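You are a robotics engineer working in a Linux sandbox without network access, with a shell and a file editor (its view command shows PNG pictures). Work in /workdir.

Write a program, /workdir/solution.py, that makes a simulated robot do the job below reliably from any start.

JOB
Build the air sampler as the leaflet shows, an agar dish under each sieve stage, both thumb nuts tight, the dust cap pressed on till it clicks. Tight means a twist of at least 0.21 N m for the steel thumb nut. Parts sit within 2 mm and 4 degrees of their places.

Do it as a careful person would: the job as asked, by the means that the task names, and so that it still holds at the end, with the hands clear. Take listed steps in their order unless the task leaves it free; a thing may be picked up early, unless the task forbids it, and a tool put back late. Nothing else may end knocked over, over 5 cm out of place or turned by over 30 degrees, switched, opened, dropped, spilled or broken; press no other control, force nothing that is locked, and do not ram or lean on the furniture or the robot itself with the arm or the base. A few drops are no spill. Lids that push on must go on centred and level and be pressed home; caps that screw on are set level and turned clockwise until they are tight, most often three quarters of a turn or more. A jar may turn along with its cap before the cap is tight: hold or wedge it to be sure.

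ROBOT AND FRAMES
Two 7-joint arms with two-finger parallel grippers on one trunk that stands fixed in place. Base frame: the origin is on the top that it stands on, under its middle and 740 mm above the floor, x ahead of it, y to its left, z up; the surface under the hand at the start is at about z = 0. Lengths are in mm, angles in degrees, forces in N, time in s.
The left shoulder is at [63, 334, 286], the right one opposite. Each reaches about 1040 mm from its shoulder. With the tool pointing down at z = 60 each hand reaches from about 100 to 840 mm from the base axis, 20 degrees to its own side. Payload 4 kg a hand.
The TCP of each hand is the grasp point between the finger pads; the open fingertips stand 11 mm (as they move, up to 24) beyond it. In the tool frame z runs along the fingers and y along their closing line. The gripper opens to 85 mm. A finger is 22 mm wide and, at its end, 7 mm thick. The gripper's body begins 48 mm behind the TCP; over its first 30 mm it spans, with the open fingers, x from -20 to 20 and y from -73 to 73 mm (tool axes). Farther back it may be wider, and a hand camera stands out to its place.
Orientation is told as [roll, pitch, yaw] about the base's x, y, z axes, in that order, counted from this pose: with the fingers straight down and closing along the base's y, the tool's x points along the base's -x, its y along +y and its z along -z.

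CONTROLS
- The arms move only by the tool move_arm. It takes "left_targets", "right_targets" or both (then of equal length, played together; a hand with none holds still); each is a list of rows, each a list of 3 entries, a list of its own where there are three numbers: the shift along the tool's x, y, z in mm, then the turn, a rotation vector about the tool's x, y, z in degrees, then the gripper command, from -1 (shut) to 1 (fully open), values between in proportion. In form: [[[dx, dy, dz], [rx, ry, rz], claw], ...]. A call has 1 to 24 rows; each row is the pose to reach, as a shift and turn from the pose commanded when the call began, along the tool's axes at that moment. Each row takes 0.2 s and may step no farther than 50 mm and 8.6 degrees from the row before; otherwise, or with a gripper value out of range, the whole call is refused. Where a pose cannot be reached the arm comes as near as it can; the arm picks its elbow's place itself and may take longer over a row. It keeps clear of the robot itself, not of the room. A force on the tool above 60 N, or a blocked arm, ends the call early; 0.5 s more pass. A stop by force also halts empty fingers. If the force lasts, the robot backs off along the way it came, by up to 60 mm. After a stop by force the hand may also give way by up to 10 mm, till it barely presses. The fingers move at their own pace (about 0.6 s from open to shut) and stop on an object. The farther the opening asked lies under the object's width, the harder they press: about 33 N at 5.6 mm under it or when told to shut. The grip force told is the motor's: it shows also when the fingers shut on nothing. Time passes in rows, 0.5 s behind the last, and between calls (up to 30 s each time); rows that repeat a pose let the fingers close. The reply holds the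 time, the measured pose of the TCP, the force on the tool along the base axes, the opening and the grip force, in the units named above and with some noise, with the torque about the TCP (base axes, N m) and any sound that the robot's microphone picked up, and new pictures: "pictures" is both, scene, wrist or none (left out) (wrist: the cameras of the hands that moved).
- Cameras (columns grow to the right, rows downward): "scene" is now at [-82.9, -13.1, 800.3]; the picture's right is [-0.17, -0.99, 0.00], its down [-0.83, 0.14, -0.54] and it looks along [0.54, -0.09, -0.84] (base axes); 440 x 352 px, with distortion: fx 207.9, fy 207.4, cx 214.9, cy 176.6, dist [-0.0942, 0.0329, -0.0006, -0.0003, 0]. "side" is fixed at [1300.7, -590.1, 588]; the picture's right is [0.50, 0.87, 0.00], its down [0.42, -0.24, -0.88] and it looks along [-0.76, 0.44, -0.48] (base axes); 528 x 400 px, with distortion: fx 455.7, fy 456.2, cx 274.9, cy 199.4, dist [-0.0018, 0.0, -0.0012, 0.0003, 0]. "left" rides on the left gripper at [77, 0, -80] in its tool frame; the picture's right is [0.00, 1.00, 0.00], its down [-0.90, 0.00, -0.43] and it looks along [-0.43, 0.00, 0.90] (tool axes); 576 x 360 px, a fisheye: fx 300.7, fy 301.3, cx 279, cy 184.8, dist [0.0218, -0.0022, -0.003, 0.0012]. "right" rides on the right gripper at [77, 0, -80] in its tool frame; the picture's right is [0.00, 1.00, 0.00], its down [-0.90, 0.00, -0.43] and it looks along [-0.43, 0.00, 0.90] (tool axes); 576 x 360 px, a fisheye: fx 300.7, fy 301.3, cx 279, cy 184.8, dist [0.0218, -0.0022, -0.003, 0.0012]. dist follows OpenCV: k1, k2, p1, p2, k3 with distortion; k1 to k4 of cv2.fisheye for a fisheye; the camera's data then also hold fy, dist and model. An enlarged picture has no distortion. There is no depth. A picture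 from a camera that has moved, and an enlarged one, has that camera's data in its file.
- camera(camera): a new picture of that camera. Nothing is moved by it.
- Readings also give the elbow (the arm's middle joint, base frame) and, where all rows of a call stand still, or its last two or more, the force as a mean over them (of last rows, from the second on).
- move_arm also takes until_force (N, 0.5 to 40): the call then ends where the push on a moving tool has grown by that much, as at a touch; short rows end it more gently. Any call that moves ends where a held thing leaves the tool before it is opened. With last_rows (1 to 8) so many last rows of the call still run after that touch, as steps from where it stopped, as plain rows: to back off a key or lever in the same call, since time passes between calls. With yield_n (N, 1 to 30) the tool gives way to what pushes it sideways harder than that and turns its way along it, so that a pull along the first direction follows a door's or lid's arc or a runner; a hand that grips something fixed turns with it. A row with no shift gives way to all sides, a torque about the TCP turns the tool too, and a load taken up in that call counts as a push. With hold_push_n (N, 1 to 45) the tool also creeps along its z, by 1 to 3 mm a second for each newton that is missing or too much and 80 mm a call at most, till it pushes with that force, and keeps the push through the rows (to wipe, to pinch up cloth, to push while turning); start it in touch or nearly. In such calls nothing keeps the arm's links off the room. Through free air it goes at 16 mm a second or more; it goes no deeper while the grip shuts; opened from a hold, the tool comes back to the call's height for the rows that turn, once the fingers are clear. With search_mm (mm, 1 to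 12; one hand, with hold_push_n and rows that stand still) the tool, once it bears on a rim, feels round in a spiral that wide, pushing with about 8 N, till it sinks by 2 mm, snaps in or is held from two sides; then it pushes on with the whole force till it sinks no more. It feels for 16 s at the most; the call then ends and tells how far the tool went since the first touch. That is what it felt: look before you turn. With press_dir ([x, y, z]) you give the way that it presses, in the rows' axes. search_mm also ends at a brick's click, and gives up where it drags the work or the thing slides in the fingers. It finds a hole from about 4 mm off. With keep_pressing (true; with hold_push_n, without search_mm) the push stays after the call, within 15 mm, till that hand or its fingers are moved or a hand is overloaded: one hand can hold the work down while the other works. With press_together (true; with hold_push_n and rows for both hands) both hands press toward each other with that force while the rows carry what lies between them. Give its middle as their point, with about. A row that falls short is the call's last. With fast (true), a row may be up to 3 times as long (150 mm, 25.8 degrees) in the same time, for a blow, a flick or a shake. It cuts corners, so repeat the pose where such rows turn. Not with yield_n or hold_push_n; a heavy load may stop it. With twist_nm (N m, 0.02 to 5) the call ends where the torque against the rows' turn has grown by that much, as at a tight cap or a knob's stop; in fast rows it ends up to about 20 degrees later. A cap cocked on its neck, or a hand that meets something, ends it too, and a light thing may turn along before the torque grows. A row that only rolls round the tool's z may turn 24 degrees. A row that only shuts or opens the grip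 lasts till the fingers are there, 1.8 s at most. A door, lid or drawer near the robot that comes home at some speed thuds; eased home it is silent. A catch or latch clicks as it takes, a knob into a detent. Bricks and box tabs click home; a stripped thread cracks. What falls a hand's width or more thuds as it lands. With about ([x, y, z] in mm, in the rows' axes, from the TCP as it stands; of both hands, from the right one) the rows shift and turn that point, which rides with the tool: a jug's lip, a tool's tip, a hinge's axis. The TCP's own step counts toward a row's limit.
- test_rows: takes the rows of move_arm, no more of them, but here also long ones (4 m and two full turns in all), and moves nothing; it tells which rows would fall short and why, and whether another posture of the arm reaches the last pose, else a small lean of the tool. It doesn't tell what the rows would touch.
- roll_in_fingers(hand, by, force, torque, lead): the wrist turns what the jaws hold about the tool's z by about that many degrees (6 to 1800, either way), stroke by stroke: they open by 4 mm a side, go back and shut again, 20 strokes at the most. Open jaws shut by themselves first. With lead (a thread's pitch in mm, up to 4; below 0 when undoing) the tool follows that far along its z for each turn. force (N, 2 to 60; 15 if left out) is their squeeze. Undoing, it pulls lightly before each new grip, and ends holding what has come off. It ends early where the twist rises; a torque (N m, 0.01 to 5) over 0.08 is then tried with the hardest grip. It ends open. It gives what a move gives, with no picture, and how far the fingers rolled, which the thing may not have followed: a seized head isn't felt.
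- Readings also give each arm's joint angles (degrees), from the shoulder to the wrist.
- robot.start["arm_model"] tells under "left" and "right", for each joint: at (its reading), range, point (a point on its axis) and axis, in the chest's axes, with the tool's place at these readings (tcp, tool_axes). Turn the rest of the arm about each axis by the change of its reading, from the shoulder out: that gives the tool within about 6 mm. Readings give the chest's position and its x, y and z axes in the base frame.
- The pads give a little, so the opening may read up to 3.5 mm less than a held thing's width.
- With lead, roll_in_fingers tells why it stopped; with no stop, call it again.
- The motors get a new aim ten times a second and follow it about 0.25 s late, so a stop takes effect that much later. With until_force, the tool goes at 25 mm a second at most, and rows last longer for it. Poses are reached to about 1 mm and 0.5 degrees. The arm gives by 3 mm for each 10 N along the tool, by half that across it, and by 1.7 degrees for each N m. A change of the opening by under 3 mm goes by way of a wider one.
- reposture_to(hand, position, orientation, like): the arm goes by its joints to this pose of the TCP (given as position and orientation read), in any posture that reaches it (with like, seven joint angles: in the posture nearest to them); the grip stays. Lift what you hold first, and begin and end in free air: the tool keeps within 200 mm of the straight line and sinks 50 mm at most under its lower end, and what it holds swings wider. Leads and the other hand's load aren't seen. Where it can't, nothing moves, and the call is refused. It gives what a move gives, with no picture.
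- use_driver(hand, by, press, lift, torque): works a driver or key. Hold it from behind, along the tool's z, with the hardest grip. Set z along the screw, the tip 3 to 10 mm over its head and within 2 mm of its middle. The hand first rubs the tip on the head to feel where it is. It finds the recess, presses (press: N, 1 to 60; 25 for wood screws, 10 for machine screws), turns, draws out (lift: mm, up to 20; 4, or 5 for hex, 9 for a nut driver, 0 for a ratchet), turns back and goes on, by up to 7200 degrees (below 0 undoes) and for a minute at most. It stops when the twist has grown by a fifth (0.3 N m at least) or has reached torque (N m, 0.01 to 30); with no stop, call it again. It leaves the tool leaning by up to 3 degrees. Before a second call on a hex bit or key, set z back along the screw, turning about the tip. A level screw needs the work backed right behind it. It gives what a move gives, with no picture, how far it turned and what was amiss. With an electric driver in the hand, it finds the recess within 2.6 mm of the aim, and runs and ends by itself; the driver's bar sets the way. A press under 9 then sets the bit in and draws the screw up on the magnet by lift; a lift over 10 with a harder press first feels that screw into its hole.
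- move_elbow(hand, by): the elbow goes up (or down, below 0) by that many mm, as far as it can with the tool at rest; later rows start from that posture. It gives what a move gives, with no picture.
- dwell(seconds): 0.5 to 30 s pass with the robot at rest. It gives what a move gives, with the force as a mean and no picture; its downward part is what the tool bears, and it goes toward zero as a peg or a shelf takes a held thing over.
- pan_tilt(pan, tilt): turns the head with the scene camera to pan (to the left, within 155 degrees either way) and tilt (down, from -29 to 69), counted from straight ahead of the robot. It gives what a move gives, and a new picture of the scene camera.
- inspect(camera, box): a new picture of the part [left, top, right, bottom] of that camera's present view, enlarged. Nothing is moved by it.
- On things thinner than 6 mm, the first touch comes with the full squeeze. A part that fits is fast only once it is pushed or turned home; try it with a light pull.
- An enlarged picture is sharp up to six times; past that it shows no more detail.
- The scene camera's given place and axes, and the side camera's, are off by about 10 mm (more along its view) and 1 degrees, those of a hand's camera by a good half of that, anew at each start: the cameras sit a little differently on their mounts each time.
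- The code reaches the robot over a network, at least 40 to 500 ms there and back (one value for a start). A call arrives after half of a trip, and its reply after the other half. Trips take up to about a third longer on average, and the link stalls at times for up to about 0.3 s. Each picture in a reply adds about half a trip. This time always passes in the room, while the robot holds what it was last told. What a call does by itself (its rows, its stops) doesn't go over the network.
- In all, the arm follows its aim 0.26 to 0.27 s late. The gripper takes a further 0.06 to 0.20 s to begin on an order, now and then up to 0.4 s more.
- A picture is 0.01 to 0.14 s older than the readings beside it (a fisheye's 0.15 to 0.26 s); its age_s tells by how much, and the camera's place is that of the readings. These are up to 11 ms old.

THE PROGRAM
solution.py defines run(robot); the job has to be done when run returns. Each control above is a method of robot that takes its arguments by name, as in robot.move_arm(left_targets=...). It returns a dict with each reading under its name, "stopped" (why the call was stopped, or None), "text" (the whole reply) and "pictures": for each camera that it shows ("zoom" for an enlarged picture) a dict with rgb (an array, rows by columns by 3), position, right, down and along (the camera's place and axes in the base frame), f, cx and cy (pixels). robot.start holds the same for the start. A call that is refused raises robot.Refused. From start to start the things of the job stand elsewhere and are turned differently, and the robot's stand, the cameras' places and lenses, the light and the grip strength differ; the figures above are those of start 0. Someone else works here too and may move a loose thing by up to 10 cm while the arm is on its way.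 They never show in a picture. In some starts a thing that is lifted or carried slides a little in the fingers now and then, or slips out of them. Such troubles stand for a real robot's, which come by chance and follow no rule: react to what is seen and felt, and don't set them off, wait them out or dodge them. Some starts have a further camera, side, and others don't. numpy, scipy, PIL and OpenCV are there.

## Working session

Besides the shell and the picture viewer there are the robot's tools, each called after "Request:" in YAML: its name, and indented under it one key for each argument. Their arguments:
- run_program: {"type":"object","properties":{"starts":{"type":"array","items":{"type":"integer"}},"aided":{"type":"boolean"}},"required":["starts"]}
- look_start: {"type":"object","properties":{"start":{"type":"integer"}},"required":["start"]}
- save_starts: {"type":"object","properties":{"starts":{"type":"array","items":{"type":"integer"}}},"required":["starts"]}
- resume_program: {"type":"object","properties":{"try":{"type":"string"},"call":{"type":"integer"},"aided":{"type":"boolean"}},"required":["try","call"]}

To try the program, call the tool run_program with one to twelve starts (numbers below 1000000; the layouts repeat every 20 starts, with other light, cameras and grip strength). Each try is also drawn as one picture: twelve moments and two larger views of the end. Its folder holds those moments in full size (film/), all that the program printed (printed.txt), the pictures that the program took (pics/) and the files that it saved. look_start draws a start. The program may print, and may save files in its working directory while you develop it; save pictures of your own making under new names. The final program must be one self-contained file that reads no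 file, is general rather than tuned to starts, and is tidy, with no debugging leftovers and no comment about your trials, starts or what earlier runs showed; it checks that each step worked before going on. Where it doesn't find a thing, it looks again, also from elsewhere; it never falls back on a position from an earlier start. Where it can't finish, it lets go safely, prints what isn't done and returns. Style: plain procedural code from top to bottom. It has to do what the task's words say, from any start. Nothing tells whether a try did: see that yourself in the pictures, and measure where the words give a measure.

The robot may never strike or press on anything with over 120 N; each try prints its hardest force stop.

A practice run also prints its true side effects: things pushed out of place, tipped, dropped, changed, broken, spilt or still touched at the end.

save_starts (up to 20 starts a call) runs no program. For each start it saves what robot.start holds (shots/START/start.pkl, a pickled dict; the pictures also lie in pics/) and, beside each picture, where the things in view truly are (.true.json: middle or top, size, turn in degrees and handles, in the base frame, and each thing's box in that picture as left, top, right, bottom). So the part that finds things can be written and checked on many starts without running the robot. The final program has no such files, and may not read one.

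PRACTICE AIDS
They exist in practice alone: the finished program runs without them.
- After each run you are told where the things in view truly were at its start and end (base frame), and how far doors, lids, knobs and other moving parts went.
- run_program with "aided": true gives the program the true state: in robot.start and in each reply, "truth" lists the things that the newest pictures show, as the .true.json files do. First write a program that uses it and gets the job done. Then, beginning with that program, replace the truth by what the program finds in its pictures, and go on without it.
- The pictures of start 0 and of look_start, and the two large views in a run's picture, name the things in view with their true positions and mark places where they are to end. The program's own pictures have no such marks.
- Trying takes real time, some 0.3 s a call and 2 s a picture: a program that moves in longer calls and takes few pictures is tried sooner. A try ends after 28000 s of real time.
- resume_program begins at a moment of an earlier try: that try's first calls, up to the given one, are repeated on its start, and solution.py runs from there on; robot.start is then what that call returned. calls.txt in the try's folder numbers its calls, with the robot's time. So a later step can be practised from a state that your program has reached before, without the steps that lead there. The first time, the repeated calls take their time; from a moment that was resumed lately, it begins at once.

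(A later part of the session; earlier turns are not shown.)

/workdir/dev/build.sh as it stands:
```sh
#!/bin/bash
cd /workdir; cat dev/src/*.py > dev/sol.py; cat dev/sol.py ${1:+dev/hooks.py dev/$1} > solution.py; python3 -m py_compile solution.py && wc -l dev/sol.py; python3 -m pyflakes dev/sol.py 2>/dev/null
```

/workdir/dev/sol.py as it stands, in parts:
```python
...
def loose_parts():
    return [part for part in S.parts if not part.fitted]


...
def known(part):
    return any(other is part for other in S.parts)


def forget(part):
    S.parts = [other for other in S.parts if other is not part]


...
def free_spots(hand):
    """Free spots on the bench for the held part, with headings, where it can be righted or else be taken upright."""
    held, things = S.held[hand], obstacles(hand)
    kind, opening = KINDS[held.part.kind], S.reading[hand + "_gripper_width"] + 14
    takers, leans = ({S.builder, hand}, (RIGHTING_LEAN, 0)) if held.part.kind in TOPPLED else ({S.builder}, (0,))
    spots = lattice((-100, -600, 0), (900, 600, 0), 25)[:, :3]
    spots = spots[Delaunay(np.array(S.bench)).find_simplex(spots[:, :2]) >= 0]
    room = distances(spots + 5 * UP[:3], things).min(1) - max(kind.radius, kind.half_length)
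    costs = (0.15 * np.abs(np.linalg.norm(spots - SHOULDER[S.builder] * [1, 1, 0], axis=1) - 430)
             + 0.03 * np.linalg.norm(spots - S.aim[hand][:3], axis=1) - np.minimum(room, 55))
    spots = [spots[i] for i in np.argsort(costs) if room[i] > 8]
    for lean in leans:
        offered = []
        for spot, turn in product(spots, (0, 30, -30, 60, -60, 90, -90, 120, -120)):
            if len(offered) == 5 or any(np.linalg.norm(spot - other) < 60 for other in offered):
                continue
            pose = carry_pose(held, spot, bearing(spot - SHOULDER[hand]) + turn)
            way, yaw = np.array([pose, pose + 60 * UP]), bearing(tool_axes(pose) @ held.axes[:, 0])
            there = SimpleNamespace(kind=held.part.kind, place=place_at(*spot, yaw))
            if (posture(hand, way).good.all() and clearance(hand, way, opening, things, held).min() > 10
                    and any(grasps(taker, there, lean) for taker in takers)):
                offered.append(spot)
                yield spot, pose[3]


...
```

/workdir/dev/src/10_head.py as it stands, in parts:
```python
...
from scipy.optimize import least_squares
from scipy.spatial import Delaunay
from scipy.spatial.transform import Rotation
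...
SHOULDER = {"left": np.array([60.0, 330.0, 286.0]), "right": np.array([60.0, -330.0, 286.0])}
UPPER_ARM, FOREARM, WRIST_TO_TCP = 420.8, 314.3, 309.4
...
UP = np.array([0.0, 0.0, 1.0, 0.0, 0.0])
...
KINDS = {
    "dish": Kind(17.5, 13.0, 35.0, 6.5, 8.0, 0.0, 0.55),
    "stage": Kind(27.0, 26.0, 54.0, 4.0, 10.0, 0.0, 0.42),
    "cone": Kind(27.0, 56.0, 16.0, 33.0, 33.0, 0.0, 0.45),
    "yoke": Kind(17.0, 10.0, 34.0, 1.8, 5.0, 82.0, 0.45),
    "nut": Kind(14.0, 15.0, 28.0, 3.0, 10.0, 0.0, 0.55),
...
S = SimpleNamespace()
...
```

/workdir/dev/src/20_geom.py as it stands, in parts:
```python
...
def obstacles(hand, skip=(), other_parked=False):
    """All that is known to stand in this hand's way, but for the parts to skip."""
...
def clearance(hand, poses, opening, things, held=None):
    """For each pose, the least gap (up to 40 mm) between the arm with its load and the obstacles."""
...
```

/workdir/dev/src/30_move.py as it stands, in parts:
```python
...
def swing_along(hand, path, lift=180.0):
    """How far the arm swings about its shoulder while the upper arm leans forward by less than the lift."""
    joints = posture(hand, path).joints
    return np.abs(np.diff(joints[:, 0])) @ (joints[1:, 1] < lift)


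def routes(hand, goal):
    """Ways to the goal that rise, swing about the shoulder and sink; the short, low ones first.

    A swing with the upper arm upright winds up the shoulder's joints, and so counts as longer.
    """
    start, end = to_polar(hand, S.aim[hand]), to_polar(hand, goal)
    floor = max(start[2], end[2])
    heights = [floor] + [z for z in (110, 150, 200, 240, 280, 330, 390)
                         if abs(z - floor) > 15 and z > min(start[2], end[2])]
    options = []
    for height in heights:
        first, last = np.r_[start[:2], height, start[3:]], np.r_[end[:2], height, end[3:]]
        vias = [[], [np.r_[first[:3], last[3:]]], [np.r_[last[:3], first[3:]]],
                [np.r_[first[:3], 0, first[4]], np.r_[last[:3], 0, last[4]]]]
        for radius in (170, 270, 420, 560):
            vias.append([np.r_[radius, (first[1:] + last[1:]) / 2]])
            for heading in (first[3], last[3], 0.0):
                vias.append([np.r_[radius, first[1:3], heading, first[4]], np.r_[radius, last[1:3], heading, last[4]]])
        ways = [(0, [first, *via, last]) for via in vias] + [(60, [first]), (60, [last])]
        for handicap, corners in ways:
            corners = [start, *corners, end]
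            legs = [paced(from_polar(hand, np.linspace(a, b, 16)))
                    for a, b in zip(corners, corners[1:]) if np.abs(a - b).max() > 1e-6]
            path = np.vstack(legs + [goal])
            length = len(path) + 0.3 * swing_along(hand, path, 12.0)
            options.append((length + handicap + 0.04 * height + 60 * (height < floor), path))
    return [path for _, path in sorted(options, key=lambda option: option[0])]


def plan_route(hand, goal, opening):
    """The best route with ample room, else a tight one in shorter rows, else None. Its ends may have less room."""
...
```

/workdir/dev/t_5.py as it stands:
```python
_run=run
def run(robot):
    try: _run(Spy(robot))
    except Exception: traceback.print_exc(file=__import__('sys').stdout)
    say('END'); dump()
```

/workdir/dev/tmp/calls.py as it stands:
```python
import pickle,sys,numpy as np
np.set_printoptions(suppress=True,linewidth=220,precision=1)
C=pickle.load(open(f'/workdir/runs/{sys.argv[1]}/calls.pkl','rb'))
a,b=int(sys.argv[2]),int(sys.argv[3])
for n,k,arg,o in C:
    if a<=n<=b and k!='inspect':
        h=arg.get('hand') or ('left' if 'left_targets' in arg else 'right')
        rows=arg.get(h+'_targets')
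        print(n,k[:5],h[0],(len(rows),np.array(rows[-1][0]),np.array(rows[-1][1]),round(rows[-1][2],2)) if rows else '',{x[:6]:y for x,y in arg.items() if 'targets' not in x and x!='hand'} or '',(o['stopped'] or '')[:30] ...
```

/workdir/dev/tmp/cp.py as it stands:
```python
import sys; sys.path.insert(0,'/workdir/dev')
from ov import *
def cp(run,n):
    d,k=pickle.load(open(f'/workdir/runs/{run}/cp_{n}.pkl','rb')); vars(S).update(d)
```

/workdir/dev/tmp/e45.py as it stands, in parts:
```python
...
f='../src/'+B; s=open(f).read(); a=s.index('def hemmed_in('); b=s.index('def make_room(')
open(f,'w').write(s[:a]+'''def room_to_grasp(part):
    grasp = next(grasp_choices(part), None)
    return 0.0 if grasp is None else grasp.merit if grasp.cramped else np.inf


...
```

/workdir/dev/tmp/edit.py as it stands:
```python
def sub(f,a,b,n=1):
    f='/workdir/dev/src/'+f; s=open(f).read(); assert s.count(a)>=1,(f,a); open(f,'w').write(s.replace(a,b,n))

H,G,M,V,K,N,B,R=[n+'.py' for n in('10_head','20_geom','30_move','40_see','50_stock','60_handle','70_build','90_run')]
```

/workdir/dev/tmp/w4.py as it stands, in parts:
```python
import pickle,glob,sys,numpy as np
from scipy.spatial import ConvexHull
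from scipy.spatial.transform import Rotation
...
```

```bash
cd /workdir/dev/tmp; cat > e7.py <<'EOF'
from edit import *
sub(H,'import Delaunay','import ConvexHull')
sub(M,'''def routes(hand, goal):''','''def overhang(points):
    """How far each point lies outside as much of the bench as is known."""
    sides = ConvexHull(S.bench).equations
    return np.maximum((points[:, :2] @ sides[:, :2].T + sides[:, 2]).max(1), 0)


def routes(hand, goal):''')
sub(M,'''and so counts as longer.
''','''and so counts as longer.
    A load is best carried low and over the bench.
''')
sub(M,'''            length = len(path) + 0.3 * swing_along(hand, path, 12.0)
            options.append((length + handicap + 0.04 * height + 60 * (height < floor), path))''',
'''            cost = len(path) + handicap + 0.3 * swing_along(hand, path, 12.0) + 0.04 * height + 60 * (height < floor)
            if S.held[hand] is not None:
                cost += 0.1 * max(height, floor) + 0.6 * overhang(path).max()
            options.append((cost, path))''')
sub(N,'''spots[Delaunay(np.array(S.bench)).find_simplex(spots[:, :2]) >= 0]''','spots[overhang(spots) == 0]')
EOF
python3 e7.py; cd ..; ./build.sh t_5.py; awk 'length>120{print FILENAME": "FNR": "$0}' src/*.py; python3 tmp/calls.py 041_start197 140 146 j | cut -c1-220;  python3 tmp/calls.py 041_start190 312 316 j | cut -c1-220; python3 tmp/calls.py 041_start199 186 190 j | cut -c1-220; python3 tmp/calls.py 041_start198 371 376 j | cut -c1-220
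```

```text
2062 dev/sol.py
140 move_ r (6, array([-0. ,  0.1, 12.5]), array([ 0., -0.,  0.]), 0.2) {'until_': 7.0}  [758.4, -316.6, 29.9] [0.2, -0.1, -179.9] F [1.2, -0.7, 0.6] 51.3 [3.1, 70.4, 7.8, 35.7, -7.4, 74.2, 1.6]
141 move_ r (3, array([0., 0., 0.]), array([0., 0., 0.]), -1.0)   [758.4, -316.4, 29.9] [0.2, 0.0, -179.9] F [-0.2, 0.8, 0.2] 34.8 [3.1, 70.4, 7.8, 35.8, -7.4, 74.2, 1.6]
142 move_ r (5, array([  0.,   0., -30.]), array([0., 0., 0.]), -1.0)   [757.9, -316.0, 60.1] [0.2, 0.0, -179.9] F [-0.2, -0.5, -0.8] 34.8 [3.1, 68.4, 7.8, 34.6, -7.2, 77.3, 1.5]
143 move_ r (21, array([-208.3, -130.1,  -59.2]), array([  0. ,   0. , -39.9]), -1.0)   [551.4, -187.3, 118.0] [0.0, 0.0, -140.1] F [0.0, -0.4, -0.1] 34.5 [15.5, 38.3, -0.8, 88.7, 0.6, 53.1, 23.4]
145 move_ r (3, array([ 0.2, -1.3,  8.4]), array([ 0.,  0., -0.]), -1.0)   [549.9, -185.4, 110.5] [0.0, 0.0, -140.1] F [-0.8, -0.5, 0.3] 34.5 [15.8, 38.8, -0.8, 89.3, 0.7, 51.9, 23.1]
146 move_ r (15, array([-0. , -0. , 13.5]), array([ 0.,  0., -0.]), -1.0) {'until_': np.float64(9.0)} stopped in row 15 (right hand) [549.0, -184.6, 103.1] [0.0, -0.1, -140.0] F [0.3, 0.2, 1.1] 34.5 [15.9, 39.4, -0.9, 89
312 move_ r (3, array([0., 0., 0.]), array([0., 0., 0.]), -1.0)   [700.5, -56.5, 25.0] [0.0, -0.2, 118.8] F [-0.1, 1.2, 0.5] 33.8 [24.7, 70.3, 6.5, 37.0, -6.6, 72.9, -81.7]
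313 move_ r (5, array([  0.,   0., -30.]), array([0., 0., 0.]), -1.0)   [701.5, -56.8, 55.0] [-0.1, -0.2, 118.8] F [0.2, 0.3, -1.2] 33.8 [24.6, 68.5, 6.6, 35.4, -6.5, 76.3, -81.8]
314 move_ r (18, array([  -7.8,  282.2, -173.5]), array([ -0. ,   0. , -61.3]), -1.0)   [449.1, -185.3, 227.4] [0.0, -0.1, 180.0] F [-0.9, -0.4, -1.3] 33.8 [15.2, 19.4, -6.6, 98.5, 2.4, 62.4, -22.6]
316 move_ r (3, array([ 2.4, -0.6,  9.3]), array([-0.,  0., -0.]), -1.0)   [452.1, -185.0, 218.7] [0.0, -0.1, 180.0] F [0.1, 0.2, -0.9] 33.8 [15.2, 20.3, -6.5, 98.9, 2.5, 61.0, -22.6]
186 move_ r (3, array([0., 0., 0.]), array([0., 0., 0.]), -1.0)   [758.7, -278.7, 29.2] [0.0, 0.0, -160.2] F [-0.3, 1.2, 0.3] 35.2 [7.2, 71.0, 12.2, 34.9, -12.0, 75.0, 19.7]
187 move_ r (5, array([  0.,   0., -30.]), array([0., 0., 0.]), -1.0)   [757.6, -278.1, 60.3] [-0.1, -0.1, -160.2] F [-0.1, -0.2, -0.5] 35.2 [7.2, 68.9, 12.2, 33.7, -11.6, 78.1, 19.5]
188 move_ r (19, array([-256. , -194.3,  -79.2]), array([ -0. ,   0. , -20.1]), -1.0)   [450.1, -183.6, 137.8] [0.1, 0.0, -139.9] F [-0.6, 0.0, 1.0] 35.2 [26.4, 26.4, 8.2, 107.1, -4.8, 46.8, 24.3]
190 move_ r (3, array([0. , 0.2, 8.9]), array([ 0., -0.,  0.]), -1.0)   [450.1, -183.1, 129.4] [0.1, 0.0, -140.0] F [-0.2, -0.7, 0.1] 35.2 [26.3, 27.2, 8.0, 107.6, -5.0, 45.5, 24.4]
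371 move_ l (3, array([0., 0., 0.]), array([0., 0., 0.]), -1.0)   [349.9, 324.1, 25.7] [0.2, 0.1, -113.9] F [0.7, -0.4, -0.5] 34.0 [4.6, 32.0, 4.9, 136.0, -12.3, 12.2, -54.5]
372 move_ l (5, array([  0.,   0., -30.]), array([0., 0., 0.]), -1.0)   [350.2, 324.7, 55.8] [-0.2, -0.2, -113.9] F [0.7, 0.1, -1.8] 34.0 [6.8, 26.5, 7.9, 134.5, -10.7, 19.8, -55.6]
373 move_ l (20, array([ -53.9,  147.1, -224.8]), array([-0. ,  0.1, 81.9]), -1.0)   [461.0, 213.2, 280.1] [0.1, -0.1, 164.2] F [0.0, 0.6, -1.5] 34.0 [19.0, 16.4, 4.0, 92.0, -1.3, 71.6, 1.1]
374 move_ l (19, array([-195.5,  330.7,   51. ]), array([ 0. ,  0. , 74.1]), -1.0)   [186.7, -49.7, 230.9] [0.0, 0.0, 90.0] F [0.0, -0.4, -2.0] 34.0 [53.2, 18.9, -23.9, 100.4, 8.5, 62.5, 10.1]
376 move_ l (3, array([0.5, 1.1, 9.8]), array([ 0.,  0., -0.]), -1.0)   [184.3, -49.8, 220.5] [0.0, 0.0, 90.0] F [0.2, 0.5, -0.2] 34.0 [53.6, 19.5, -23.9, 101.7, 8.9, 60.6, 9.3]
```

```bash
cd /workdir/dev/tmp; ls ../../runs/041_start197/cp_* | sed 's/.*cp_//' | sort -n | tr '\n' ' '; ls ../../runs/041_start190/cp_* | sed 's/.*cp_//' | sort -n | tr '\n' ' '; cat > w5.py <<'EOF'
from cp import *
import glob
def case(run,n,start,goal,org):
    k=max(int(f.split('_')[-1][:-4]) for f in glob.glob(f'/workdir/runs/{run}/cp_*') if int(f.split('_')[-1][:-4])<n); cp(run,k)
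    h='right'; start=np.array(start,float); goal=np.array(goal,float)
    part=min(loose_parts(),key=lambda p:np.linalg.norm(p.place[:2]-start[:2])); forget(part)
    S.aim[h]=start; S.held[h]=SimpleNamespace(part=part,origin=np.array([0,0,org]),axes=np.diag([1,-1,-1.]))
    op=KINDS[part.kind].width; T=obstacles(h)
    for e in(start,goal): print(part.name,clearance(h,e+np.arange(0,200,8)[:,None]*UP,op,T,S.held[h]).round(1))
    p=plan_route(h,goal,op); print(None if p is None else p[:,2].max())
case('041_start197',140,[758,-316,60,0,0],[550,-185.4,118,40,0],29.9)
case('041_start190',312,[701.5,-56.8,55,-61.2,0],[450,-185,228,0,0],24.8)
case('041_start197',300,[699.9,-36,55,88,0],[550,-185.5,228,0,0],24.8)
EOF
python3 w5.py
```

```text
36.pkl 55.pkl 85.pkl 119.pkl 134.pkl 149.pkl 169.pkl 178.pkl 201.pkl 220.pkl 254.pkl 272.pkl 294.pkl 302.pkl 325.pkl 357.pkl 393.pkl 580.pkl 36.pkl 44.pkl 63.pkl 95.pkl 110.pkl 126.pkl 141.pkl 168.pkl 195.pkl 224.pkl 255.pkl 270.pkl 279.pkl 305.pkl 320.pkl 329.pkl 393.pkl 414.pkl 616.pkl dish [40. 40. 40. 40. 40. 40. 40. 40. 40. 40. 40. 40. 40. 40. 40. 40. 40. 40. 40. 40. 40. 40. 40. 40. 40.]
dish [11.1 19.1 20.4 21.8 21.8 22.6 22.6 24.3 26.6 26.6 29.8 31.8 31.8 34.  35.8 36.8 38.8 40.  40.  40.  40.  40.  40.  40.  40. ]
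390.0
yoke [40. 40. 40. 40. 40. 40. 40. 40. 40. 40. 40. 40. 40. 40. 40. 40. 40. 40. 40. 40. 40. 40. 40. 40. 40.]
yoke [12.2 20.2 28.2 36.2 40.  40.  40.  40.  40.  40.  40.  40.  40.  40.  40.  40.  40.  40.  40.  40.  40.  40.  40.  40.  40. ]
330.0
yoke [27.1 27.1 29.7 29.7 32.2 32.7 32.7 32.7 34.2 40.  40.  40.  40.  40.  40.  40.  40.  40.  40.  40.  40.  40.  40.  40.  40. ]
yoke [12.2 20.2 28.2 36.2 40.  40.  40.  40.  40.  40.  40.  40.  40.  40.  40.  40.  40.  40.  40.  40.  40.  40.  40.  40.  40. ]
None
```

```bash
cd /workdir/dev/tmp; cat > e8.py <<'EOF'
from edit import *
sub(M,'''def routes(hand, goal):''','''def at_height(polar, height):
    """The polar pose at another height, drawn in towards the shoulder as far as the arm's length demands."""
    rise = height + WRIST_TO_TCP * np.cos(np.radians(polar[4])) - SHOULDER["left"][2]
    return np.r_[min(polar[0], np.sqrt(727.0 ** 2 - rise ** 2)), polar[1], height, polar[3:]]


def routes(hand, goal):''')
sub(M,'''np.r_[start[:2], height, start[3:]], np.r_[end[:2], height, end[3:]]''','at_height(start, height), at_height(end, height)')
EOF
python3 e8.py; cd ..; ./build.sh t_5.py; cd tmp; python3 w5.py | grep -v '\['
```

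```text
2068 dev/sol.py
240.0
280.0
280.0
```

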